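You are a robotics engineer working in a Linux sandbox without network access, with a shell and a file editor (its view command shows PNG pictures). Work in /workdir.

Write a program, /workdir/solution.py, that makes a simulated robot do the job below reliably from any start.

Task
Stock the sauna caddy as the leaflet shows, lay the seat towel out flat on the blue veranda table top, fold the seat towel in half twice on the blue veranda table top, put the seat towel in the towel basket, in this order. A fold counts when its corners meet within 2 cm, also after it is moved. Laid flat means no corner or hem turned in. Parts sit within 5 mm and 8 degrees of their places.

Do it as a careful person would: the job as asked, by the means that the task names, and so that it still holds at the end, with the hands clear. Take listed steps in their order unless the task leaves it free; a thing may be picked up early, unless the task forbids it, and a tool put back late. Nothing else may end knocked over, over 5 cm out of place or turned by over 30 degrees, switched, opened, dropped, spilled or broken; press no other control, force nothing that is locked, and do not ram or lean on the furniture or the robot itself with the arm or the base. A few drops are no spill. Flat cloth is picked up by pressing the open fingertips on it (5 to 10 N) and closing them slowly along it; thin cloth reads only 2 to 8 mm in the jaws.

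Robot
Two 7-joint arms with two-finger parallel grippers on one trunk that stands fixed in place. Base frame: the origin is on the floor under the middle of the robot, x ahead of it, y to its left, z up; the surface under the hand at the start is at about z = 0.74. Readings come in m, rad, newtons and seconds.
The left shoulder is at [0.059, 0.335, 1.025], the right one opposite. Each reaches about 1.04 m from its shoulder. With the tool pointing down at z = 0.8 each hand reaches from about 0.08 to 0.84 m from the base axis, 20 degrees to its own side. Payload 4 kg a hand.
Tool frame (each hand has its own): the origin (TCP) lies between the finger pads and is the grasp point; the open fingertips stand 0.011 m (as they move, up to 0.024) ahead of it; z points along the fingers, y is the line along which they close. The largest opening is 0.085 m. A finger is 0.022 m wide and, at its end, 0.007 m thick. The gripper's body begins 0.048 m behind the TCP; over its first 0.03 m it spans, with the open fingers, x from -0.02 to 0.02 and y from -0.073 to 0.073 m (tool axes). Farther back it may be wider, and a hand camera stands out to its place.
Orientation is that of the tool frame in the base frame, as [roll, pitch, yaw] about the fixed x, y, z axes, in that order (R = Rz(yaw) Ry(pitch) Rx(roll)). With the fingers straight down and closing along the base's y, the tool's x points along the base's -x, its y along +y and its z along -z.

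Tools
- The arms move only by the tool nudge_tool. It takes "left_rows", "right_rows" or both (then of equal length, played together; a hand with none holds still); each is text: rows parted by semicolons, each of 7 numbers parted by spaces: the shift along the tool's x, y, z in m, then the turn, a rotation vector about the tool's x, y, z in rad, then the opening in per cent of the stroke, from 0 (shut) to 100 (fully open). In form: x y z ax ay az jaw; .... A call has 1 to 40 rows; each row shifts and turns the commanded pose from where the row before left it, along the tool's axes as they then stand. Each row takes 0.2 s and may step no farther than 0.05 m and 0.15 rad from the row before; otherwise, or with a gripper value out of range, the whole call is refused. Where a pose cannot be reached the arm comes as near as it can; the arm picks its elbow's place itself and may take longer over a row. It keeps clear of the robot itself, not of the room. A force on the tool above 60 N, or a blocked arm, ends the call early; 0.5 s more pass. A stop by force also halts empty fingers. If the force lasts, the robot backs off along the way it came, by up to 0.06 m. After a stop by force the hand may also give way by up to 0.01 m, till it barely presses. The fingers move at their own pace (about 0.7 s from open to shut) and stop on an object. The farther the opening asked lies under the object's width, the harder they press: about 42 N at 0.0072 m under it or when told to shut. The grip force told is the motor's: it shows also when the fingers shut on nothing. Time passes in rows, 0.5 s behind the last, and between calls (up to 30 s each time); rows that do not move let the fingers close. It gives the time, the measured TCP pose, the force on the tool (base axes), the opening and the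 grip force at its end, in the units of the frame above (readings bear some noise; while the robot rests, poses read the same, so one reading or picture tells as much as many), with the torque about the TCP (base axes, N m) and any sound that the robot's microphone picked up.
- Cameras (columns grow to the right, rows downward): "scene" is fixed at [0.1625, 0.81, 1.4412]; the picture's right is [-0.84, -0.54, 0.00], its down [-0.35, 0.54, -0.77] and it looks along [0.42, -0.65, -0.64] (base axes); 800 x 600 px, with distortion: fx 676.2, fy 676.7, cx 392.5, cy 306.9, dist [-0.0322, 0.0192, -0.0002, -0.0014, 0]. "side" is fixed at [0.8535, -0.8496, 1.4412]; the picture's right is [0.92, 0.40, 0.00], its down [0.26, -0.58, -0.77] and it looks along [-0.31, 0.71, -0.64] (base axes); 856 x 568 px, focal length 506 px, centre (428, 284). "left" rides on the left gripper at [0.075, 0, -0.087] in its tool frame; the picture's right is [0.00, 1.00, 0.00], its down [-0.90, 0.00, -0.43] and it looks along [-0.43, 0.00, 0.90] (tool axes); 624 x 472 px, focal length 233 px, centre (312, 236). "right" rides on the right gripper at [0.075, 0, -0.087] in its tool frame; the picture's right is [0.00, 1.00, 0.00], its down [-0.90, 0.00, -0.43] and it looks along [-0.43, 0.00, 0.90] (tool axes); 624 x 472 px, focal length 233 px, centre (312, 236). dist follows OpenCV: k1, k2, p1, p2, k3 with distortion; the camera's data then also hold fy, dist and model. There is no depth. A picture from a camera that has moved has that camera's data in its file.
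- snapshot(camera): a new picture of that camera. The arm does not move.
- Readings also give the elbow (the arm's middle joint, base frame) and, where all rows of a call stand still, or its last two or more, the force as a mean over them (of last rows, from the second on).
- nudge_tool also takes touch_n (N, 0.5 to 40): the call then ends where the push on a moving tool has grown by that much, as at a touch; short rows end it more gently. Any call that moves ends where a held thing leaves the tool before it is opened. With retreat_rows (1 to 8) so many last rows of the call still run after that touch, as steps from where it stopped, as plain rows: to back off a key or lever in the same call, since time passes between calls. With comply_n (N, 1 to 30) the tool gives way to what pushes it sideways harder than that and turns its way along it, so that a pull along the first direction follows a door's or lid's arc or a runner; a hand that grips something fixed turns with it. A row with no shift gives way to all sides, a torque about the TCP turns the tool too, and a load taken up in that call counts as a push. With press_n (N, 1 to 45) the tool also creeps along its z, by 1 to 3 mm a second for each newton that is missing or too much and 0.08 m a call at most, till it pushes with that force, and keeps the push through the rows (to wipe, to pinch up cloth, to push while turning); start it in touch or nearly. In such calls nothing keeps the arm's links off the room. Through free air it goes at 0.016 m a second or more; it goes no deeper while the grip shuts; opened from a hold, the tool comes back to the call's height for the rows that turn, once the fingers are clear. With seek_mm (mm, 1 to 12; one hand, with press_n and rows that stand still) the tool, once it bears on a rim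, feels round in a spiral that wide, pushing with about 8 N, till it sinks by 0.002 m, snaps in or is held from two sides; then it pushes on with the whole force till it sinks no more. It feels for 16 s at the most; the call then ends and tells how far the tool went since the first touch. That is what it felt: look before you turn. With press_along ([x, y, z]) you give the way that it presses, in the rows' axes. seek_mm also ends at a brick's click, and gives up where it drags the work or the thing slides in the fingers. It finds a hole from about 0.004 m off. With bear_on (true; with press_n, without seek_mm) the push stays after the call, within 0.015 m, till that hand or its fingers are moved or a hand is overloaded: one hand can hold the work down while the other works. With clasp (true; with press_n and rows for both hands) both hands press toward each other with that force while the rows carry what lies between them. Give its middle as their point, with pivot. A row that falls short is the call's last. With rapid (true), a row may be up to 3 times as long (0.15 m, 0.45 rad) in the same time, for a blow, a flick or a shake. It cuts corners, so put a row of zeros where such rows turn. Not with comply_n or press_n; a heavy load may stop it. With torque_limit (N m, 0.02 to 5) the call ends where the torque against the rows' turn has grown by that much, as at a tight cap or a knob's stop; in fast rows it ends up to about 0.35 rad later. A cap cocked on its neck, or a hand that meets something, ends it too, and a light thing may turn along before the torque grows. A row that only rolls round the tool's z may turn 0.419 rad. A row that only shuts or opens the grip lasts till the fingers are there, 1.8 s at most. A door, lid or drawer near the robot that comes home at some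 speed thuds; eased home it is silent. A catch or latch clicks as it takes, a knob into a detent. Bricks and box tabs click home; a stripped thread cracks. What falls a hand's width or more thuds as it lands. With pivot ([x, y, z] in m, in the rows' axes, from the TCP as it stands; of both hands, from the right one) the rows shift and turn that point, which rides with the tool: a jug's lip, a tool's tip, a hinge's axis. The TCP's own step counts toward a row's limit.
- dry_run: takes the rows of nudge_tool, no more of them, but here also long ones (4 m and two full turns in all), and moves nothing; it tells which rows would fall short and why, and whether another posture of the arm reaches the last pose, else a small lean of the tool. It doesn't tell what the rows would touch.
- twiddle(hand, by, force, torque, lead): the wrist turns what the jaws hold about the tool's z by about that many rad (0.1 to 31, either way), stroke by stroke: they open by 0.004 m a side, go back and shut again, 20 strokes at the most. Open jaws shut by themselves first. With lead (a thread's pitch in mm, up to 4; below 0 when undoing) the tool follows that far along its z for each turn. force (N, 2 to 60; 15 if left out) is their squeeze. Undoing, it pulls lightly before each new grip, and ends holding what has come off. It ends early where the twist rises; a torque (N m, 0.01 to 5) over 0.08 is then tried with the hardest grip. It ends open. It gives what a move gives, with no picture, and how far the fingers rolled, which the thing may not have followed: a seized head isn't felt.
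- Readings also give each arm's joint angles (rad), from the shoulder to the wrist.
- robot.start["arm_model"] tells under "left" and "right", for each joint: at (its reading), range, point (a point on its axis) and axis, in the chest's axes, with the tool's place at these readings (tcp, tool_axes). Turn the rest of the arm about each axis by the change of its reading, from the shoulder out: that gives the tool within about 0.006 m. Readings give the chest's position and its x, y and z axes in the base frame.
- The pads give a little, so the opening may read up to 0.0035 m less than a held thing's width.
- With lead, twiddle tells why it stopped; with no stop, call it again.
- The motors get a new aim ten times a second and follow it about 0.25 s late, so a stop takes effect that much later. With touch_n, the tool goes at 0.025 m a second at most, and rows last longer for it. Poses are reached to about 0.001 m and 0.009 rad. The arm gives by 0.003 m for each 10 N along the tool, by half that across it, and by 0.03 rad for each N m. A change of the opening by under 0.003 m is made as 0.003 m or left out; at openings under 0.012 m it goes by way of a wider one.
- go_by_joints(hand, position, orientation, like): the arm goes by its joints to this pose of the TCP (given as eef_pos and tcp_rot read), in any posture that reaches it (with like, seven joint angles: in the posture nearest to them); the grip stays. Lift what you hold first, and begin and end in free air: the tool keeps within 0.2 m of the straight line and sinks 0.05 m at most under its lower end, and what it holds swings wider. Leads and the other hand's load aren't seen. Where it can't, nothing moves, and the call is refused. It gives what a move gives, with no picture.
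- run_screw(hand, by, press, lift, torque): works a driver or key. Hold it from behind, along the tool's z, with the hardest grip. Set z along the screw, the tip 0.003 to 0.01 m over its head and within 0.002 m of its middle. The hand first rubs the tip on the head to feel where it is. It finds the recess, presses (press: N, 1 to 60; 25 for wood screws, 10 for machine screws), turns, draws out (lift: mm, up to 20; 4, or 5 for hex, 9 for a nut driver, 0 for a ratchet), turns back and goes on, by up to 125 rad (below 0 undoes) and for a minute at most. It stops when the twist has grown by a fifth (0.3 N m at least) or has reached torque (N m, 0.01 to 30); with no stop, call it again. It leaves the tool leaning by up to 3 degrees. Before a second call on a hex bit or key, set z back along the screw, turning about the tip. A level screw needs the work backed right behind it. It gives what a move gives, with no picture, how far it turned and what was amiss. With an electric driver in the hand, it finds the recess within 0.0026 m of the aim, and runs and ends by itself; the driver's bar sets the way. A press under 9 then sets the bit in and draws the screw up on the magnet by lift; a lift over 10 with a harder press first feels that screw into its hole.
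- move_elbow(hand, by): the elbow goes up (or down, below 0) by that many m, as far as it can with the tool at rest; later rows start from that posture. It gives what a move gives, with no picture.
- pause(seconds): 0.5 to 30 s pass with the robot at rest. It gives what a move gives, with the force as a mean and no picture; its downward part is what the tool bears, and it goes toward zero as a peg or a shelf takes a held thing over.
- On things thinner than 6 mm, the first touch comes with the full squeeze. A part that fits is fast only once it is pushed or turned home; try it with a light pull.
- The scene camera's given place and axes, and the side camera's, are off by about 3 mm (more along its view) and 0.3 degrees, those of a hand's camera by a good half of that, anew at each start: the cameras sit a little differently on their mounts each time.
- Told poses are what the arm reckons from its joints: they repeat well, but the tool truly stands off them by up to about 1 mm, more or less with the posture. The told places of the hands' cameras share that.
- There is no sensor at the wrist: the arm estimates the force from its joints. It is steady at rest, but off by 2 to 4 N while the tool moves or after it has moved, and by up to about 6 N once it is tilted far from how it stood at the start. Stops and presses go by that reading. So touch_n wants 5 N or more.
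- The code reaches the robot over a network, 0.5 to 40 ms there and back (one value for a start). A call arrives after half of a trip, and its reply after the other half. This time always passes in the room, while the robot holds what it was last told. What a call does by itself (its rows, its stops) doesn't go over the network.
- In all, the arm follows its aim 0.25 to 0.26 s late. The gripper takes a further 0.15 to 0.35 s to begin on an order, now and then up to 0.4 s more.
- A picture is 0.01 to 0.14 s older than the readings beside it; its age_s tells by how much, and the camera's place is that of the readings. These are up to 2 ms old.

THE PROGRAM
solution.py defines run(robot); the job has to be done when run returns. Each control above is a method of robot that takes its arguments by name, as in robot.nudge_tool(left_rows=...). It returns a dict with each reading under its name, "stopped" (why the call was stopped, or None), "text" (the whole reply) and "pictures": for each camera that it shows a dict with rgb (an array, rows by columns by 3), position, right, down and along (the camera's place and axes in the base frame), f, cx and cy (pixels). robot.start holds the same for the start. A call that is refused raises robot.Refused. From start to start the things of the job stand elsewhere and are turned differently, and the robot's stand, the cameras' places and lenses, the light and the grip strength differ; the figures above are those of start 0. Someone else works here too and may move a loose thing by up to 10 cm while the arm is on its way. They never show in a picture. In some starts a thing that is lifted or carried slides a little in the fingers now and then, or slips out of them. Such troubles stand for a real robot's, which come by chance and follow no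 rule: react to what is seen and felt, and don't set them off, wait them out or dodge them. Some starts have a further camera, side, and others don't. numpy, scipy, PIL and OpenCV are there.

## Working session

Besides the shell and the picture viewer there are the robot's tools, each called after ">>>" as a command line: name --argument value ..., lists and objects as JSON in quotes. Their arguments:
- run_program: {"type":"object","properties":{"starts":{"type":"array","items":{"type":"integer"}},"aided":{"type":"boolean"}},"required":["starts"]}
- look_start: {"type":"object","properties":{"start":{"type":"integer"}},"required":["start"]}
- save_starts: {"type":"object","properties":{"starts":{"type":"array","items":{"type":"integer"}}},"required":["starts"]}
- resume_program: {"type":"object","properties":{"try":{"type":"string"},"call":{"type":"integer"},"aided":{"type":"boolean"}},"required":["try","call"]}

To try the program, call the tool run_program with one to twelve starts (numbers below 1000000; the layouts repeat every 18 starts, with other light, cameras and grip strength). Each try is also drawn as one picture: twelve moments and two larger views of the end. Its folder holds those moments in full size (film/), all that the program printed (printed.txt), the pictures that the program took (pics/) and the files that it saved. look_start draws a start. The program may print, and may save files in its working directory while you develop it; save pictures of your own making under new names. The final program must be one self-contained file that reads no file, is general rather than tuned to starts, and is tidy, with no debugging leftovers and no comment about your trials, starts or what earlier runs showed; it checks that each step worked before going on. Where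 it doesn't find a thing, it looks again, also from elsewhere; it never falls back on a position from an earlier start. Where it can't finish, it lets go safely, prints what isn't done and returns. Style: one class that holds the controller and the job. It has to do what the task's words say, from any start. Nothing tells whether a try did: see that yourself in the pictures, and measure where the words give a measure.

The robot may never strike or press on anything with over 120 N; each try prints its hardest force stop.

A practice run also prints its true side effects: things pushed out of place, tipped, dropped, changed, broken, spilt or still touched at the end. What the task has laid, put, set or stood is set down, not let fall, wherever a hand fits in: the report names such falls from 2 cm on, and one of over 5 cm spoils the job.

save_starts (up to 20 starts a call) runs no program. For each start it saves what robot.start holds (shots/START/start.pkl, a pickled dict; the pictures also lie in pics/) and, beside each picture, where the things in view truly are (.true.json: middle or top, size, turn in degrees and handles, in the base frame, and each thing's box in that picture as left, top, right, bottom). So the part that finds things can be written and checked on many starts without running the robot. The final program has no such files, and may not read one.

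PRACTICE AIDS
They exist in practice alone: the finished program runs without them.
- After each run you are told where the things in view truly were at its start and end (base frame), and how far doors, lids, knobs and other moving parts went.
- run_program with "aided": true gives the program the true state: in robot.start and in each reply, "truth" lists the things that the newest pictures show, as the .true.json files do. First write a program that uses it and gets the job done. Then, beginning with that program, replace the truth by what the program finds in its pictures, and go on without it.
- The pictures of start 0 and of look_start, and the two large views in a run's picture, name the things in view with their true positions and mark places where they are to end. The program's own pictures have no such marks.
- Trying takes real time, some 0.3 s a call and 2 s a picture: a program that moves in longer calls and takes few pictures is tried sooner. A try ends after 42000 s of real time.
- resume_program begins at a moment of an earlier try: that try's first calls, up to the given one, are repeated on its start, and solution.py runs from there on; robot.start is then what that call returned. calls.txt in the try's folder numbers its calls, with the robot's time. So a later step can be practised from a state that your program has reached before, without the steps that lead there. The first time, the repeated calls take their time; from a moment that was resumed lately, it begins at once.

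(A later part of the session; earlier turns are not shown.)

View /workdir/runs/094_start48/film.png

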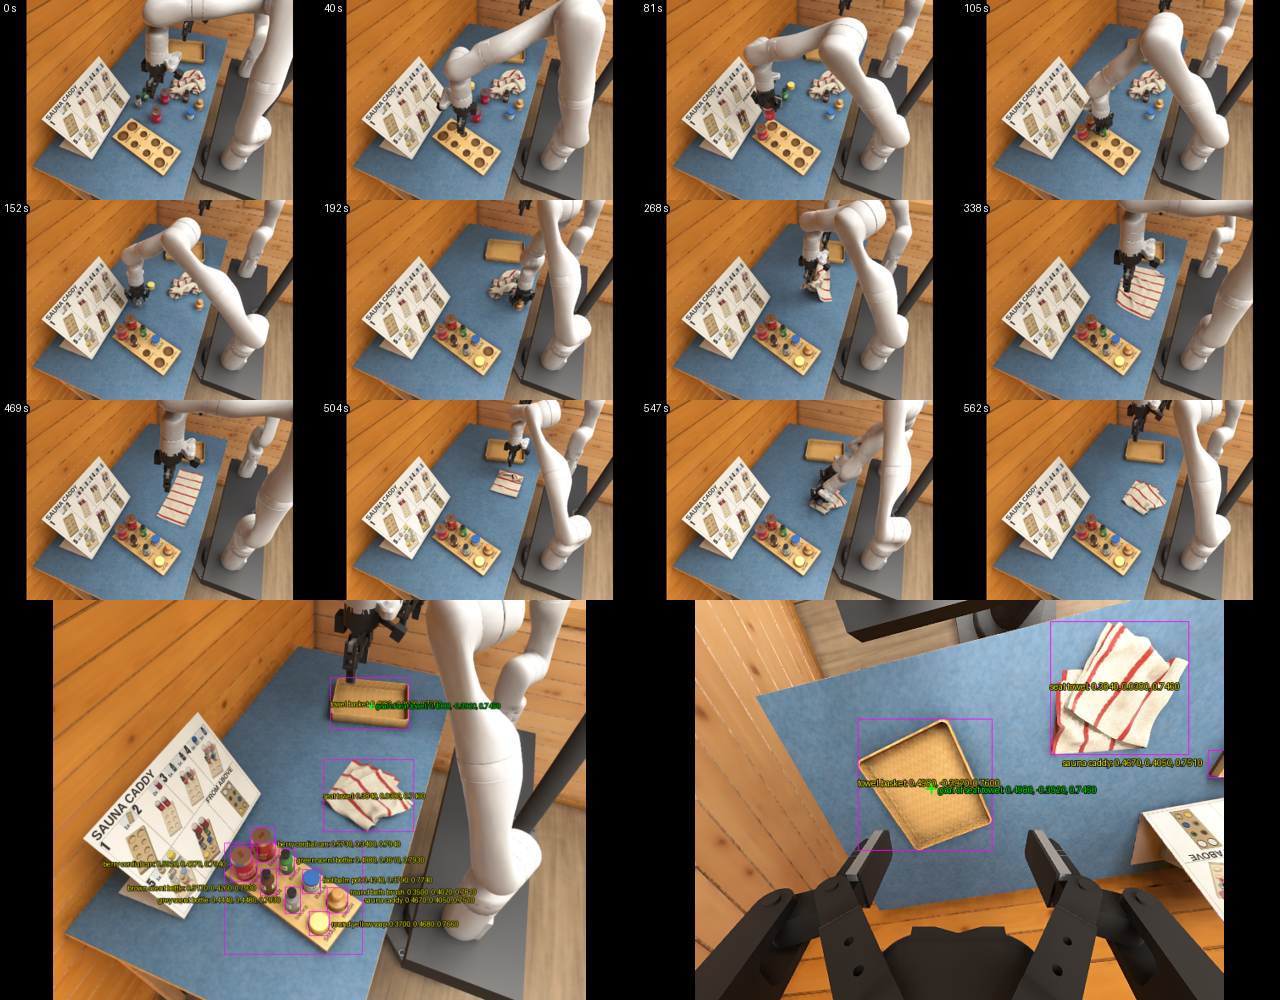

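```bash
cd /workdir; sed -n 1225,1372p dev/core.py; cat dev/whole.py
```

```text
    def pinch_pair(self, hold, gap, most=0.009):
        """Pinch the cloth at both places of a hold, whose tilt pins it under the forward or the rear fingers.

        Returns whether both jaws have cloth."""
        poses, drift = self.hands_at(hold, gap), np.sign(hold.tilt) * forward(hold)
        ready = self.approach(hold, gap) and self.move({hand: [pose._replace(z=pose.z + 0.025)] for hand, pose in poses.items()}, rest=1)
        self.hold = shifted(self.hold, gap / 2 * drift)
        return ready and self.pinch(poses, drift, most)

    def peel(self, hold, inward):
        """Take the upper layer of an edge at both places of a hold. Returns whether both jaws have cloth."""
        def at(along, lift, tilt, gap):
            return self.hands_at(shifted(hold, along * inward, lift)._replace(tilt=tilt * np.sign(inward @ forward(hold))), gap)

        return self.approach(shifted(hold, LIP * inward), self.JPIN - PAGE_TURN[0][0]) and self.turn_up(at, 2 * LAYER)

    def lay(self, plan):
        """Carry out a planned lay of the cloth that both hands have. Returns whether they kept it to the end."""
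        held = self.carry(self.hold._replace(lift=0.05), *plan.up, rest=5) and self.grips(*SIDE)
        self.note("hung", held, [self.width(hand) for hand in SIDE])
        self.true_corners("hung")
        held = held and self.carry(plan.down[0], pace=0.02, rest=1)
        self.true_corners("sunk")
        if held and self.carry(*plan.down[1:], pace=0.025) and self.grips(*SIDE):
            self.release(*plan.off)
            return True
        self.abandon()
        return False

    def release(self, hold, *sweep):
        """Open the fingers on the way to a hold, sweep on through more holds, and leave."""
        self.true_corners("down")
        self.carry(hold, gap=0.03, rest=3)
        if sweep:
            self.carry(*sweep, gap=0.03, pace=0.012)
        self.carry(self.hold._replace(lift=0.15, tilt=0.0), gap=0.03)
        self.park(*SIDE)

    def abandon(self):
        """Set down in the clear whatever the hands still hold."""
        holding = [hand for hand in SIDE if self.grips(hand)]
        if holding and all(self.goal[hand].gap == 0 for hand in SIDE):
            self.measure_hold()
            aside = sum(SIDE[hand] for hand in holding) * self.hold.span / 2
            self.carry(self.hold._replace(lift=max(self.hold.lift, 0.25)),
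                       Hold(self.site[0], self.site[1] - aside / 2, 0.4, np.pi / 2, self.hold.span))
        if len(holding) == 2:
            self.carry(Hold(self.site[0] + 0.08, self.site[1], 0.02, np.pi / 2, min(self.hold.span, 0.3)))
        elif holding:
            hand = holding[0]
            self.park(OTHER[hand])
            self.go(hand, *(self.leaning(hand, self.site + (ahead, SIDE[hand] * aside), lift, 0.0, 0.0)
                            for ahead, aside, lift in ((0.0, -0.05, 0.4), (0.05, 0.12, 0.02))))
        self.drop(*SIDE)

    def draw_out(self, hand):
        """Hang the towel from one hand, draw it along the table, and pinch its tail with the other hand."""
        way = np.array([0.0, SIDE[hand]])
        here, line = np.array(self.goal[hand][:2]), self.site + (0.02, 0.0)
        self.go(OTHER[hand], self.park_pose(OTHER[hand])._replace(y=line[1] - 0.45 * SIDE[hand], yaw=-0.6 * SIDE[hand]))
        self.go(hand, self.leaning(hand, (2 * here + line) / 3, 0.2, self.goal[hand].yaw, 0.0),
                self.leaning(hand, line - 0.18 * way, 0.55, 0.0, 0.0), rest=4)
        if not self.grips(hand):
            return False
        self.go(hand, *(self.leaning(hand, line + along * way, lift, 0.0, 0.0) for along, lift in ((0.0, 0.4), (0.19, 0.19), (0.23, 0.16))),
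                pace=0.035)
        cloth = self.map_towel(self.look_down(OTHER[hand], line - 0.16 * way + (0.03, 0.0), 1.02)) if self.grips(hand) else None
        self.tell("kite")
        if cloth is None:
            return False
        tail = find_tip(cloth, -way)
        corners = [corner for corner in find_corners(cloth) if (corner[0] - tail[0]) @ way < 0.05]
        self.note("corners", np.round(corners, 3).tolist())
        return self.pinch_tip(OTHER[hand], *min(corners or [tail], key=lambda corner: corner[0] @ way))

    def stretch(self):
        """Lift the towel by both hands and part them until it is taut. Returns whether both still have it."""
        self.measure_hold()
        self.twist = {hand: np.pi * np.round(self.goal[hand].yaw / np.pi) - np.pi / 2 for hand in SIDE}
        place = np.array(self.goal["left"][:2]), np.array(self.goal["right"][:2])
        self.move({hand: [self.leaning(hand, at, 0.17, self.twist[hand] + self.hold.angle, 0.0)] for hand, at in zip(SIDE, place)})
        self.hold = self.hold._replace(lift=0.17)
        if self.grips(*SIDE) and self.carry(Hold(*self.site, 0.3, np.pi / 2, min(self.hold.span, 0.3))):
            self.carry(self.hold._replace(span=0.51), touch_n=5)
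            self.measure_hold()
            self.note("span", self.hold.span)
            self.carry(self.hold._replace(span=self.hold.span - 0.012))
        return self.grips(*SIDE)

    def open_heap(self, cloth, turn):
        """Take the towel by a tip and by the corner that then hangs lowest, and lay it down stretched between them."""
        middle = cloth.outline.mean(0)
        tips = sorted((find_tip(cloth, heading(angle)) for angle in np.arange(0, 2 * np.pi, np.pi / 8)),
                      key=lambda found: -np.linalg.norm(found[0] - middle))
        tips = [(tip, inward) for tip, inward in tips[2 * (turn % 4):]
                if np.all(self.room(tip + 0.02 * inward) > (0.02, 0.06, 0.07, 0.05))]
        tip, inward = tips[0] if tips else (middle, unit(self.site - middle))
        hand = "left" if tip[1] > middle[1] else "right"
        self.park(*SIDE)
        if not self.pinch_tip(hand, tip, inward):
            return self.park(hand)
        for passes in range(3):
            if not (self.draw_out(hand) and self.stretch()):
                return self.abandon()
            if self.hold.span > 0.36 or passes == 2:
                break
            self.carry(self.hold._replace(lift=0.06, span=min(self.hold.span, 0.28)))
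            self.drop(hand)
            hand = OTHER[hand]
        line = self.site + (0.11, 0.0) + np.arange(-0.3, 0.3, 0.005)[:, None] * (0, 1)
        free = line[np.all(self.room(line) > (0.0, 0.075, 0.085, 0.045), axis=1) | (np.abs(line - self.site)[:, 1] < 0.15)]
        end = Hold(*free.mean(0), 0.008, np.pi / 2, min(self.hold.span, np.ptp(free[:, 1])))
        if not self.carry(shifted(end, (-0.3, 0.0), 0.31)._replace(span=self.hold.span), shifted(end, (-0.12, 0.0), 0.12), end, pace=0.03):
            return self.abandon()
        self.release(end)

    def lay_by_hem(self, cloth, hem, kind):
        """Take a hem with both hands and lay the towel out behind it. Returns whether there was room to try.

        The hands keep away from the corners, which would stay creased, except from sharp ones, where the layers meet."""
        line, depth, gap = hem.line, self.DEPTH, self.DEPTH + 0.012
        inward = leftward(line[-1] - line[0])
        for margin, short in product((self.MARGIN, 0.035), depth + np.array([0.0, 0.02, 0.04])):
            ends = [spaced(way, 0.016 if unit(leg(cloth, way[0], 0.07)) @ unit(leg(cloth, way[0], -0.07)) > 0.35 else margin)[1]
                    for way in (line, line[::-1])]
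            right, left = sorted(ends, key=lambda end: end[1] + 0.4 * end[0] * (line[0, 1] + line[-1, 1]) / 2)
            edge = hold_between(*raised([left, right], 0.0))
            facing = np.sign(inward @ forward(edge))
            grip = shifted(edge, (depth - gap / 2) * facing * forward(edge))._replace(tilt=0.05 * facing)
            angle = np.pi / 2 if kind != "side" else 0.0 if left[0] > right[0] else np.pi
            way = heading(angle + np.pi / 2 if kind == "side" else np.pi * (kind == "near"))
            ahead = np.sign(way @ heading(angle - np.pi / 2))
            end = Hold(*(self.site + (hem.drop / 2 - short) * way), 0.01, angle, grip.span, LEAN * ahead)
            plan = self.plan_lay(grip, gap, end, way, hem.drop - depth + 0.015, self.SWEEP0)
            if plan is not None:
                self.note("LAY", kind, "flip" if ahead * facing > 0 else "keep", way.round(), hem.drop, round(grip.span, 3))
                self.last_lay = kind
                if self.peel(edge, facing * forward(edge)) if kind == "peel" else self.pinch_pair(grip, gap):
                    self.lay(plan)
                else:
                    self.drop(*SIDE)
                return True
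        return False

    def stroke(self, hand, tip, way, floor):
        """The poses of a pinned stroke toward a tip, by opening, push and slope; None where the hand has no room."""
        for swerve, turn in product((0.0, 0.35, -0.35, 0.7, -0.7), (0.0, np.pi)):
            along = way @ spin(swerve)
"""whole job with logs"""
from ex import *
import os
class W(R):
    LIMIT = 3600
    ROUNDS = 16; DEPTH = 0.046; SWEEP0 = ((0.004, 0.01), (0.05, 0.008)); SWEEP1 = ((0.012, 0.012), (0.034, 0.012)); SWEEP2 = ((0.004, 0.014), (0.004, 0.05))
    ASIDE = -0.006; OVER2 = -0.006; DIAG = 0.77; MARGIN = 0.06; INSET2 = 0.1; JPIN = 0.046; LOW = 0.0015; ARCH = (0.0,)
    DEPTH3 = 0.05; INSET3 = (0.03, 0.022); TILT3 = 0.08; LEAN3 = 0.5; SWEEP3 = ((0.004, 0.014), (0.03, 0.016))
    INSET0 = 0.019; MOST = 0.0125; LEAST = 0.001; SINK = 0.065; RIDGE = 0.058; CUT = 0.01
    def closeup(s, hand, tip):
        s.look_down(hand, np.array(tip[:2]), 0.84)
    def inspect(s, tag, corners):
        c = s.true_corners(tag)
        if tag != 'flat':
            d = cdist(c, c) + np.eye(4)
            s.note('==', tag, spread(c) if tag == 'quarter' else np.sort(np.round(1000 * d.min(1)))[::2])
        s.note('AT', tag, s.robot.n)
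        if tag == 'quarter' and corners is not None: s.closeup('left', corners[np.argmin(corners.sum(1))] + 0.02); s.park('left')
    def pinch(s, *a, **k):
        ok = super().pinch(*a, **k); s.save(); return ok
    def finish(s):
        s.look_down('right', s.basket[:2], 0.95); c = s.true_corners('stowed'); t = s.truth()
        s.closeup('right', s.basket[:2] + 0.1 * heading(s.basket[2] - bearing(TOWEL))); s.park('right')
        way = unit(c.mean(0)[:2] - t['centre'][:2])
        s.note('== stowed', spread(c), 'dir', round(np.degrees(wrap(bearing(way) - s.basket[2] + bearing(TOWEL)))), 'centre', np.round(1000 * within(s.basket, t['centre'][:2])))
def main(j):
    k = counter()
    j.__dict__.update(v := dict(MARGIN=(0.06, 0.07)[k % 2])); j.note('VAR', v)
    j.home('right')
    ok = j.stock_caddy(); j.note('STOCKED', ok)
    j.park('left')
    if ok and j.find_site():
        done = j.tend_towel()
        if done: j.finish()
        print('done', done)
run = guard(main, W)
```

```bash
cd /workdir/dev; cat pk.py; python pk.py 3 520 094:0,1,2,3,4,5,6,7
```

```text
"""raw hand pictures: pk.py cols width run:view,view ... [crop]"""
from rd import *
cols,w=int(sys.argv[1]),int(sys.argv[2]); ims=[]
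x0,y0,x1,y1=170,130,454,400
for a in sys.argv[3:]:
    if a[0]=='[': x0,y0,x1,y1=eval(a); continue
    d,vs=a.split(':'); r=Run(d)
    for i in map(int,vs.split(',')):
        im=cv2.imread(r.files[i])[y0:y1,x0:x1]; im=cv2.resize(im,None,fx=2,fy=2,interpolation=cv2.INTER_CUBIC)
        cv2.putText(im,f"{d.split('start')[1]} v{i} {r.meta[i]['hand'][0]}",(2,24),0,0.9,(0,255,255),2); ims.append(im)
mont(ims,'/workdir/v/a.png',cols,w,int(w*(y1-y0)/(x1-x0)))Traceback (most recent call last):
  File "/workdir/dev/pk.py", line 7, in <module>
    d,vs=a.split(':'); r=Run(d)
                         ~~~^^^
  File "/workdir/dev/rd.py", line 13, in __init__
    s.d = d if os.path.isdir(d) else glob.glob('/workdir/runs/' + d)[0]
                                     ~~~~~~~~~~~~~~~~~~~~~~~~~~~~~~~^^^
IndexError: list index out of range
```

```bash
cd /workdir/dev; python pk.py 4 420 '[0,0,624,472]' '094*:0,1,2,3,4,5,6,7'
```

```text
Traceback (most recent call last):
  File "/workdir/dev/pk.py", line 10, in <module>
    cv2.putText(im,f"{d.split('start')[1]} v{i} {r.meta[i]['hand'][0]}",(2,24),0,0.9,(0,255,255),2); ims.append(im)
                      ~~~~~~~~~~~~~~~~^^^
IndexError: list index out of range
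```

View /workdir/v/a.png

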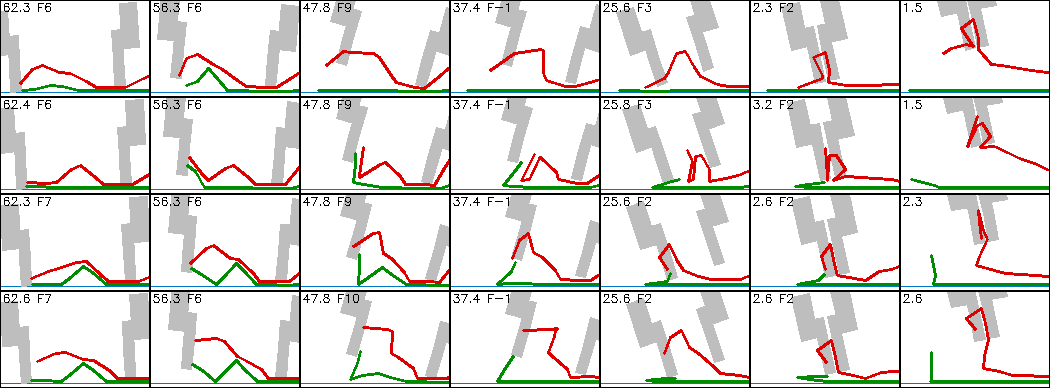

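```bash
cd /workdir/dev; python pk.py 4 420 '[0,0,624,472]' '094_start48:0,1,2,3,4,5,6,7'
```

```text
(no output)
```

View /workdir/v/a.png

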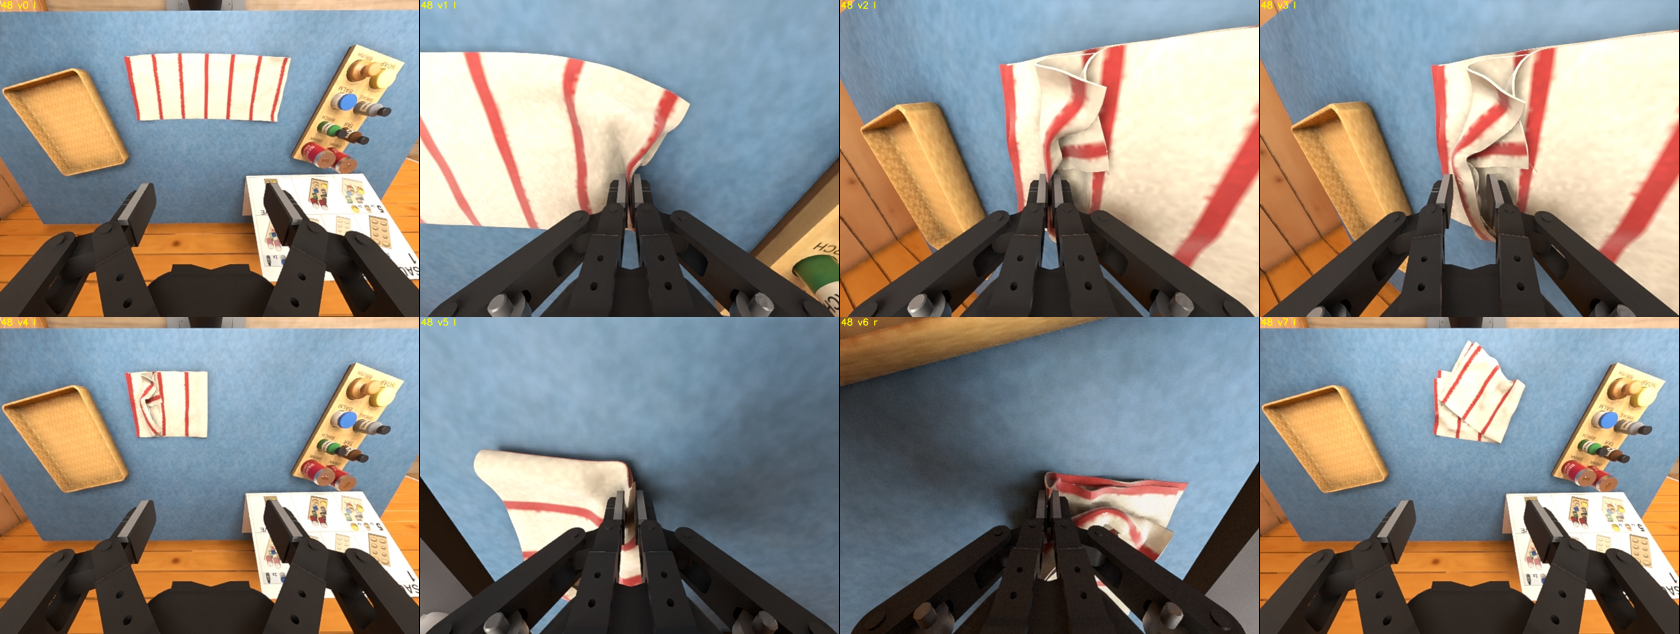

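```bash
cd /workdir/runs; for d in 092* 093* 084*; do if grep -q "STEP second" $d/log.txt; then echo "## $d"; awk '/C half/{p=1} p' $d/log.txt | grep -E "C half|STEP second|STEP stow|shut|eased|C quarter|C left|C stowed|== " | cut -d']' -f2- | tr -d ' ' | tr '\n' ' ' | cut -c1-1100 | sed 's/,\[[-0-9.]*,[-0-9.]*,[-0-9.]*\])/)/g'; echo; fi; done
```

```text
## 093_start36
Chalf[[470,221,0],[463,-213,8],[461,-213,11],[465,215,0]]0.753 ==half[4.8.] STEPsecond shut[(0.0071)] eased[0.0076] Cleft[[470,-211,9],[461,-212,7],[460,-212,9],[463,-217,10]]0.76 Cquarter[[469,-206,8],[462,-208,5],[461,-207,7],[464,-212,8]]0.759 ==quarter8 STEPstow shut[(0.0052)] eased[0.0052] Cleft[[699,-497,24],[696,-495,15],[705,-499,19],[706,-497,19]]0.77 Cstowed[[703,-501,15],[703,-497,8],[705,-500,10],[708,-495,9]]0.766 ==stowed9dir8centre[0.-17.] 

## 093_start37
Chalf[[404,152,2],[407,-278,11],[410,-284,2],[410,151,0]]0.752 ==half[6.11.] STEPsecond shut[(0.0061)] eased[0.0024] eased[0.0027,0.0024] shut[(0.0027),(0.0027)] eased[0.0027,0.0027] Chalf[[409,145,0],[431,-289,0],[426,-291,4],[409,141,2]]0.766 ==half[4.7.] STEPsecond shut[(0.0065)] eased[0.0061] Cleft[[432,-284,19],[429,-289,0],[424,-290,7],[435,-297,14]]0.79 shut[(0.0048)] eased[0.0044] shut[(0.0068)] eased[0.0017] 

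## 093_start38
Chalf[[316,232,0],[322,-205,0],[319,-205,4],[318,222,11]]0.752 ==half[5.15.] STEPsecond shut[(0.0046)] eased[0.0042] Cleft[[337,-122,5],[317,-200,0],[314,-201,4],[313,-144,31]]0.772 Cquarter[[333,-118,8],[315,-197,0],[312,-198,4],[313,-148,26]]0.767 ==quarter82 STEPstow shut[(0.0068)] eased[0.0046] Cleft[[546,-493,22],[605,-484,15],[611,-488,24],[566,-496,31]]0.772 Cstowed[[546,-498,12],[609,-488,9],[617,-489,14],[569,-502,27]]0.768 ==stowed71dir-4centre[-0.-16.] 

## 093_start40
Chalf[[382,268,0],[383,-166,0],[381,-173,1],[375,262,1]]0.755 ==half[7.9.] STEPsecond Chalf[[382,268,0],[383,-166,0],[381,-173,1],[375,262,1]]0.755 ==half[7.9.] STEPsecond Chalf[[382,268,0],[383,-166,0],[381,-173,1],[375,262,1]]0.755 ==half[7.9.] STEPsecond Chalf[[382,268,0],[383,-166,0],[381,-173,1],[375,262,1]]0.755 ==half[7.9.] STEPsecond eased[0.0024,0.0028] shut[(0.0064),(0.0028)] eased[0.004,0.0024] shut[(0.0024)] eased[0.0024] shut[(0.0)] eased[0.0] shut[(0.0)] eased[0.0] shut[(0.0028)] eased[0.0028] shut[(0.002)] eased[0.002] shut[(0.0028),(0.002)] eased[0.0028,0.002] 

## 093_start42
Chalf[[324,245,1],[334,-185,0],[355,-195,0],[323,239,0]]0.76 ==half[6.23.] STEPsecond shut[(0.0081)] eased[0.0036] eased[0.0023,0.002] shut[(0.0052),(0.0023)] eased[0.0029,0.0023] eased[0.002,0.0023] shut[(0.0023),(0.0029)] eased[0.0023,0.0029] shut[(0.0023),(0.0023)] eased[0.0023,0.0023] shut[(0.0068)] eased[0.0029] shut[(0.0029)] eased[0.0029] shut[(0.0068)] eased[0.0023] shut[(0.0032)] eased[0.0029] shut[(0.0016)] eased[0.0004] shut[(0.0052)] eased[0.002] 

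## 093_start43
Chalf[[343,241,0],[331,-194,1],[327,-200,3],[334,231,3]]0.755 ==half[7.14.] STEPsecond shut[(0.0079)] eased[0.0072] Cleft[[344,-196,14],[328,-190,0],[324,-195,2],[333,-200,12]]0.76 Cquarter[[342,-197,10],[330,-189,0],[325,-195,1],[334,-201,9]]0.758 ==quarter19 STEPstow shut[(0.0053)] eased[0.0048] Cleft[[616,-446,21],[596,-447,5],[605,-457,5],[614,-445,7]]0.77 Cstowed[[620,-444,17],[595,-443,5],[607,-456,5],[616,-445,5]]0.768 ==stowed27dir13centre[-12.-14.] 

## 093_start46
Chalf[[364,331,1],[361,-100,7],[364,-105,3],[376,330,0]]0.756 ==half[7.12.] STEPsecond shut[(0.0023)] eased[0.0023] Chalf[[365,330,0],[360,-95,7],[363,-100,3],[373,329,0]]0.753 ==half[7.8.] STEPsecond shut[(0.0079)] eased[0.0026] Chalf[[363,330,0],[360,-92,7],[363,-97,3],[370,329,0]]0.754 ==half[7.7.] STEPsecond shut[(0.0096)] eased[0.0026] Cleft[[378,-86,24],[358,-87,6],[361,-92,2],[461,-12,10]]0.778 Cquarter[[378,-93,19],[358,-86,4],[362,-90,0],[460,-11,9]]0.777 ==quarter126 STEPstow shut[(0.0056)] eased[0.0053] Cleft[[670,-345,24],[655,-365,6],[654,-364,5],[533,-280,18]]0.779 Cstowed[[676,-338,8],[660,-363,6],[658,-362,5],[531,-279,18]]0.779 ==stowed156dir16centre[-14.-10.] 

## 093_start48
Chalf[[318,231,3],[314,-201,2],[313,-208,0],[323,227,0]]0.753 ==half[7.7.] STEPsecond shut[(0.0082)] eased[0.0031] Chalf[[322,230,4],[312,-193,2],[310,-201,0],[322,228,3]]0.762 ==half[2.8.] STEPsecond shut[(0.0086)] eased[0.0031] Chalf[[332,230,12],[312,-189,2],[310,-197,0],[326,228,0]]0.772 ==half[8.14.] STEPsecond shut[(0.0066)] eased[0.0027] Cleft[[319,-163,22],[312,-188,2],[310,-196,0],[408,-93,6]]0.779 Cquarter[[319,-193,23],[306,-185,1],[307,-193,0],[408,-96,5]]0.772 ==quarter140 STEPstow shut[(0.0059)] eased[0.0039] shut[(0.0055)] eased[0.0031] shut[(0.0074)] eased[0.0031] shut[(0.0062)] eased[0.0031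] shut[(0.0086)] eased[0.0043] 

## 093_start51
Chalf[[437,214,2],[436,-217,1],[441,-225,0],[445,211,0]]0.754 ==half[9.9.] STEPsecond shut[(0.0067)] eased[0.004] Cleft[[452,-207,16],[433,-208,0],[440,-215,0],[454,-191,32]]0.782 Cquarter[[458,-226,2],[432,-208,0],[440,-215,0],[446,-194,25]]0.773 ==quarter41 STEPstow shut[(0.0064)] eased[0.004] Cquarter[[461,-236,5],[443,-191,5],[436,-205,1],[449,-205,36]]0.777 ==quarter48 STEPstow shut[(0.0051)] eased[0.0032] Cquarter[[451,-213,2],[433,-204,8],[436,-210,0],[445,-190,40]]0.781 ==quarter45 STEPstow shut[(0.0064)] eased[0.0056] Cleft[[685,-477,5],[675,-490,26],[656,-488,8],[681,-481,48]]0.789 Cstowed[[712,-486,5],[690,-511,11],[667,-503,5],[683,-511,51]]0.792 ==stowed59dir-2centre[27.-26.] 

## 093_start52
Chalf[[327,235,9],[320,-191,0],[324,-201,0],[336,234,0]]0.76 ==half[11.13.] STEPsecond shut[(0.0032)] eased[0.0029] Chalf[[331,231,12],[319,-188,0],[323,-198,0],[344,205,19]]0.764 ==half[11.30.] STEPsecond shut[(0.0048)] eased[0.0032] Chalf[[328,238,1],[319,-185,0],[323,-195,0],[337,232,1]]0.758 ==half[11.11.] STEPsecond shut[(0.0081)] eased[0.0032] Cleft[[333,-114,8],[318,-181,0],[323,-191,0],[343,-111,6]]0.776 Cquarter[[330,-113,8],[318,-184,0],[324,-194,0],[347,-111,6]]0.769 ==quarter86 STEPstow shut[(0.0081)] eased[0.006] Cleft[[493,-480,29],[563,-475,19],[561,-474,5],[492,-479,20]]0.778 Cstowed[[502,-484,24],[569,-477,8],[557,-476,5],[496,-484,18]]0.773 ==stowed74dir-8centre[9.-19.] 

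## 084_start19
Chalf[[372,157,4],[368,-270,0],[370,-276,7],[360,146,1]]0.756 ==half[9.17.] STEPsecond shut[(0.0123)] Chalf[[379,155,0],[369,-268,0],[371,-275,7],[364,144,0]]0.762 ==half[10.19.] STEPsecond shut[(0.0112)] Chalf[[380,153,0],[369,-268,0],[371,-275,7],[366,144,0]]0.762 ==half[10.17.] STEPsecond shut[(0.0112)] Chalf[[380,155,0],[369,-268,0],[371,-275,7],[368,145,0]]0.761 ==half[10.16.] STEPsecond shut[(0.0112)] Chalf[[381,156,0],[369,-268,0],[371,-275,7],[369,147,0]]0.761 ==half[10.15.] STEPsecond shut[(0.0109)] Chalf[[379,155,0],[369,-268,0],[371,-275,7],[368,147,0]]0.761 ==half[10.14.] STEPsecond shut[(0.0112)] Chalf[[380,155,0],[369,-268,0],[371,-275,7],[370,149,0]]0.761 ==half[10.12.] STEPsecond shut[(0.0109)] Chalf[[380,155,0],[369,-268,0],[371,-275,7],[370,149,0]]0.76 ==half[10.12.] STEPsecond shut[(0.0112)] Chalf[[381,156,0],[369,-268,0],[371,-275,7],[372,150,0]]0.76 ==half[10.11.] STEPsecond shut[(0.0112)] 

## 084_start23
Chalf[[379,235,3],[381,-193,0],[382,-195,10],[363,221,8]]0.758 ==half[10.22.] STEPsecond shut[(0.0031)] eased[0.0027] Chalf[[387,233,0],[382,-191,0],[383,-193,10],[363,212,28]]0.769 ==half[10.42.] STEPsecond shut[(0.0054)] eased[0.0027] Chalf[[383,235,0],[382,-191,0],[383,-193,10],[362,213,28]]0.769 ==half[10.41.] STEPsecond shut[(0.0031)] eased[0.0031] Cleft[[408,-125,10],[381,-188,0],[382,-190,9],[392,-131,35]]0.795 Cquarter[[404,-133,6],[382,-188,0],[382,-191,5],[388,-135,8]]0.795 ==quarter62 STEPstow shut[(0.0065)] eased[0.0061] Cleft[[546,-415,13],[577,-421,5],[598,-432,12],[548,-432,21]]0.797 Cstowed[[547,-413,13],[588,-425,5],[600,-431,5],[550,-432,16]]0.796 ==stowed56dir-1centre[5.-17.] 

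## 084_start30
Chalf[[246,236,1],[262,-194,0],[256,-193,2],[256,216,2]]0.756 ==half[6.22.] STEPsecond shut[(0.0073)] eased[0.0067] Cleft[[275,-189,18],[262,-185,0],[257,-185,1],[272,-186,14]]0.773 Cquarter[[266,-195,10],[263,-182,0],[257,-182,1],[267,-198,11]]0.769 ==quarter21 STEPstow shut[(0.0036)] eased[0.0036] Cquarter[[265,-196,18],[258,-179,0],[257,-177,3],[265,-189,12]]0.764 ==quarter25 STEPstow shut[(0.0039)] eased[0.0039] Cquarter[[271,-177,51],[250,-177,0],[247,-173,2],[264,-174,20]]0.792 ==quarter55 STEPstow shut[(0.0039)] eased[0.0036] Cquarter[[251,-192,35],[243,-175,0],[238,-173,1],[253,-173,8]]0.776 ==quarter41 STEPstow shut[(0.0048)] eased[0.0045] Cleft[[617,-439,25],[342,-418,4],[598,-451,5],[606,-440,12]]0.809 Cstowed[[621,-446,13],[341,-418,5],[606,-452,5],[616,-436,19]]0.809 ==stowed281dir21centre[-36.-31.] 

## 084_start31
Chalf[[360,-238,1],[358,192,1],[356,185,3],[370,-225,18]]0.759 ==half[8.24.] STEPsecond shut[(0.0104)] Chalf[[361,-237,1],[362,194,0],[359,189,1],[371,-223,18]]0.759 ==half[6.24.] STEPsecond shut[(0.0065)] eased[0.006] Cleft[[360,-237,1],[376,-228,17],[378,-233,19],[370,-224,17]]0.763 Cquarter[[354,-248,0],[361,-245,13],[370,-248,11],[360,-242,12]]0.761 ==quarter19 STEPstow shut[(0.006)] eased[0.0057] Cleft[[531,-463,22],[530,-464,40],[532,-459,42],[526,-466,38]]0.786 Cstowed[[539,-467,5],[540,-472,16],[544,-466,18],[538,-474,13]]0.78 ==stowed13dir9centre[-4.-24.] 

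## 084_start33
Chalf[[366,-223,2],[401,204,10],[396,197,6],[366,-215,11]]0.757 ==half[9.12.] STEPsecond shut[(0.0125)] Chalf[[366,-221,2],[405,204,6],[399,200,6],[367,-213,11]]0.757 ==half[7.12.] STEPsecond shut[(0.0099)] Chalf[[366,-218,2],[406,207,7],[401,204,5],[366,-209,11]]0.758 ==half[6.13.] STEPsecond shut[(0.0103)] 

## 084_start35
Chalf[[298,307,0],[323,-121,2],[324,-117,4],[297,303,4]]0.755 ==half[5.6.] STEPsecond shut[(0.0085)] eased[0.0049] Cleft[[334,-115,23],[324,-120,0],[325,-115,2],[331,-129,2]]0.781 Cquarter[[333,-123,4],[327,-117,0],[327,-113,2],[332,-127,0]]0.776 ==quarter15 STEPstow shut[(0.0065)] eased[0.0059] Cleft[[606,-329,11],[586,-336,5],[593,-335,7],[604,-324,5]]0.78 Cstowed[[607,-326,5],[586,-335,5],[593,-333,7],[606,-323,5]]0.778 ==stowed23dir8centre[-8.-22.] 
```

```bash
cd /workdir/dev
grep -n "def fold_second" -A16 core_093.py; sed -n 1,135p core.py
```

```text
1512:    def fold_second(self, corners, attempt):
1513-        """Bring the halved towel's left end over to the right one; each attempt takes it at another place."""
1514-        moving, goal = edges(corners, heading(-np.pi / 2))
1515-        way, along = unit(goal.mean(0) - moving.mean(0)), self.INSET2 + (0.0, -0.015, 0.012)[attempt % 3]
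1516-        grips = {"left": (inset(moving, along), inset(goal, along) + self.ASIDE * leftward(way) + self.OVER2 * way)}
1517-        if self.fold(grips, self.LEAST if attempt < 2 else 0.002, self.SWEEP2):
1518-            self.iron({"left": (goal[0], unit(way - self.DIAG * leftward(way)), 0.0)}, 2 * LAYER)
1519-        self.park(*SIDE)
1520-
1521-    def stow(self, corners):
1522-        """Pinch the folded towel's four corners together and tow it by them over the rim, steering it square with the basket."""
1523-        tip = corners[np.argmin(corners.sum(1))]
1524-        way, depth, gap = unit(tip - corners.mean(0)), 0.06, 0.074
1525-        grip = tip - depth * way
1526-        yaw = self.wrist_yaw("right", grip, bearing(way) - np.pi / 2)[0]
1527-        pose = self.leaning("right", grip + gap / 2 * way, 0.0, yaw, gap, -0.06 * way)
1528-        self.park("left")
"""Stock the sauna caddy, then spread the seat towel, fold it twice and put it in its basket."""
import re
from collections import namedtuple
from itertools import product

import cv2
import numpy as np
from scipy.optimize import least_squares
from scipy.spatial.distance import cdist
from scipy.spatial.transform import Rotation

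TABLE = 0.74
STROKE = 0.085
UP = np.array([0.0, 0.0, 1.0])
SIDE = {"left": 1.0, "right": -1.0}
OTHER = {"left": "right", "right": "left"}
SHOULDER = {"left": np.array([0.06, 0.335, 1.025]), "right": np.array([0.06, -0.335, 1.025])}
UPPER_ARM, FOREARM = 0.421, 0.314
POSTURE = [-0.2, 0.35, -0.5, 1.45, 0.2, 1.4, 2.4]

# A hand's pose. At yaw 0 the fingers close along y and the camera is on the robot's side;
# pitch leans the fingers away from the camera, roll leans them to the left.
Pose = namedtuple("Pose", "x y z yaw pitch roll gap", defaults=(0.0, 0.0, STROKE))

# Where both hands hold the towel: their middle, the fingertips' height over the table, the direction
# from the right hand to the left one, their distance, and how far the fingers lean forward across that line.
Hold = namedtuple("Hold", "x y lift angle span tilt", defaults=(0.0,))

# A round part: its outline as (radius, height) from the foot up, the colour of each stretch of the
# outline and of the top, the height of the fingertips on it, and its hole in the caddy's axes.
Part = namedtuple("Part", "name outline colours tips hole")
CAN = ((0.024, 0), (0.0265, 0.004), (0.0265, 0.083), (0.024, 0.092))
BOTTLE = ((0.017, 0), (0.017, 0.033), (0.017, 0.055), (0.017, 0.063), (0.0105, 0.074), (0.0115, 0.077), (0.0115, 0.09))
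POT = ((0.0205, 0), (0.0205, 0.04), (0.021, 0.041), (0.021, 0.052))
SOAP = ((0.022, 0), (0.023, 0.002), (0.023, 0.034), (0.0215, 0.036))
BRUSH = ((0.0225, 0), (0.0225, 0.015), (0.024, 0.017), (0.024, 0.03), (0.011, 0.037), (0.011, 0.052),
         (0.0155, 0.054), (0.0155, 0.062), (0.012, 0.066))
PARTS = (  # in the leaflet's order
    Part("first can", CAN, (None, "red", None, "metal"), 0.05, (-0.035, 0.12)),
    Part("second can", CAN, (None, "red", None, "metal"), 0.05, (0.035, 0.12)),
    Part("green bottle", BOTTLE, ("green", None, "green", "green", None, "black", "black"), 0.036, (0.035, 0.043)),
    Part("brown bottle", BOTTLE, ("brown", None, "brown", "brown", None, "black", "black"), 0.036, (-0.035, 0.043)),
    Part("balm pot", POT, ("white", None, "blue", "blue"), 0.026, (0.035, -0.034)),
    Part("grey bottle", BOTTLE, ("grey", None, "grey", "grey", None, "black", "black"), 0.036, (-0.035, -0.034)),
    Part("soap", SOAP, (None, "yellow", None, "yellow"), 0.0215, (-0.035, -0.111)),
    Part("brush", BRUSH, (None,) + ("wood",) * 8, 0.0215, (0.035, -0.111)),
)
CADDY_SIZE = (0.144, 0.32)
CADDY_TOP = TABLE + 0.022
CADDY_FLOOR = TABLE + 0.008
HOLE_PLAY = 0.0015
TALLEST = TABLE + 0.1
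LEAFLET = (0.181, 0.42, 0.265)  # depth, width and height of the leaning sheet
BASKET = (0.275, 0.225, 0.04)
TABLE_DEPTH = 0.69
CROSSBAR = 0.19  # how far forward the bar reaches on which the arms stand
TOWEL = (0.43, 0.33)
STRIPE_PITCH = 0.068
CELL = 0.0015  # the grain of the towel's maps
LEAN = 0.5  # how far the fingers lean forward as they let a pinch go, so that it unfolds outward
LAYER = 0.0024
LIP = 0.018  # how much of a hem stands between the fingers once it is turned up
PAGE_TURN = np.array([(-12, 0), (-8, 0), (-4, 0), (0, 0), (3, 0), (6, 4), (9, 8), (12, 12), (15, 12), (18, 11.5), (21, 11), (21, 11)]) / 1000
PIN = 0.072  # how far inside a tip the cloth is pinned for ironing
SKIM = 0.004  # how far over the cloth the ironing finger passes
HEAPED, SMOOTHED, HALVED, QUARTERED, STOWED = range(5)
SQUARE = np.array([(-0.5, -0.5), (0.5, -0.5), (0.5, 0.5), (-0.5, 0.5)])

# Cloth as seen from above: its outline (counter-clockwise) and area, a map of its red stripes with the
# place of that map's first cell, and whether the picture's border cuts it.
Cloth = namedtuple("Cloth", "outline area origin red cut")

# A hem as a polyline with the cloth on its left, the length of cloth that hangs from it, and how whole it looks.
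Hem = namedtuple("Hem", "line drop merit")

# The holds of a lay: where the cloth is taken, lifted, drawn down, and left.
Lay = namedtuple("Lay", "grip up down off")

# Colours as the middle and the spread of log(red / green), log(blue / green) and log(brightness).
COLOURS = {
    "table": ((-0.42, 0.26, -0.7), (0.14, 0.09, 0.6)), "black": ((0.06, -0.03, -1.45), (0.14, 0.12, 0.4)),
    "blue": ((-0.42, 0.41, -0.22), (0.15, 0.09, 0.25)), "brown": ((0.37, -0.28, -1.2), (0.14, 0.2, 0.4)),
    "green": ((-0.53, -0.42, -1.1), (0.16, 0.18, 0.45)), "grey": ((-0.02, 0.03, -0.8), (0.09, 0.08, 0.35)),
    "metal": ((0.32, -0.3, -0.55), (0.18, 0.24, 0.35)), "red": ((1.1, 0.27, -0.7), (0.35, 0.16, 0.4)),
    "white": ((0.02, -0.03, -0.45), (0.08, 0.08, 0.45)), "wood": ((0.33, -0.5, -0.3), (0.08, 0.11, 0.4)),
    "yellow": ((0.07, -0.52, -0.2), (0.09, 0.2, 0.3)),
}


def spin(angle):
    """The matrix that turns plane vectors by an angle."""
    c, s = np.cos(angle), np.sin(angle)
    return np.array([[c, -s], [s, c]])


def heading(angle):
    return np.stack([np.cos(angle), np.sin(angle)], -1)


def bearing(vector):
    return np.arctan2(vector[1], vector[0])


def wrap(angle):
    return (angle + np.pi) % (2 * np.pi) - np.pi


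def unit(vectors):
    return vectors / np.maximum(np.linalg.norm(vectors, axis=-1, keepdims=True), 1e-12)


def raised(points, z):
    """Plane points as space points at a height."""
    points = np.asarray(points, float)
    return np.concatenate([points, np.broadcast_to(z, points.shape[:-1])[..., None]], -1)


def tool_axes(pose):
    return Rotation.from_euler("ZYX", [pose.yaw, -pose.pitch, pose.roll]).as_matrix() * [-1, 1, -1]


def row_text(start, poses):
    """The rows that lead a tool from a start (place and axes) through some poses."""
    frames = [start] + [(np.array(pose[:3]), tool_axes(pose)) for pose in poses]
    steps = [np.r_[(place - last_place) @ last_axes, Rotation.from_matrix(last_axes.T @ axes).as_rotvec()]
             for (last_place, last_axes), (place, axes) in zip(frames, frames[1:])]
    return "; ".join(" ".join(f"{value:.5f}" for value in step) + f" {100 * np.clip(pose.gap / STROKE, 0, 1):.1f}"
                     for step, pose in zip(steps, poses))


def tip_reach(gap):
    """How far the fingertips stand ahead of the grasp point."""
    return np.sqrt(0.057 ** 2 - (max(gap, 0.0) / 2 - 0.005) ** 2) - 0.0325
```

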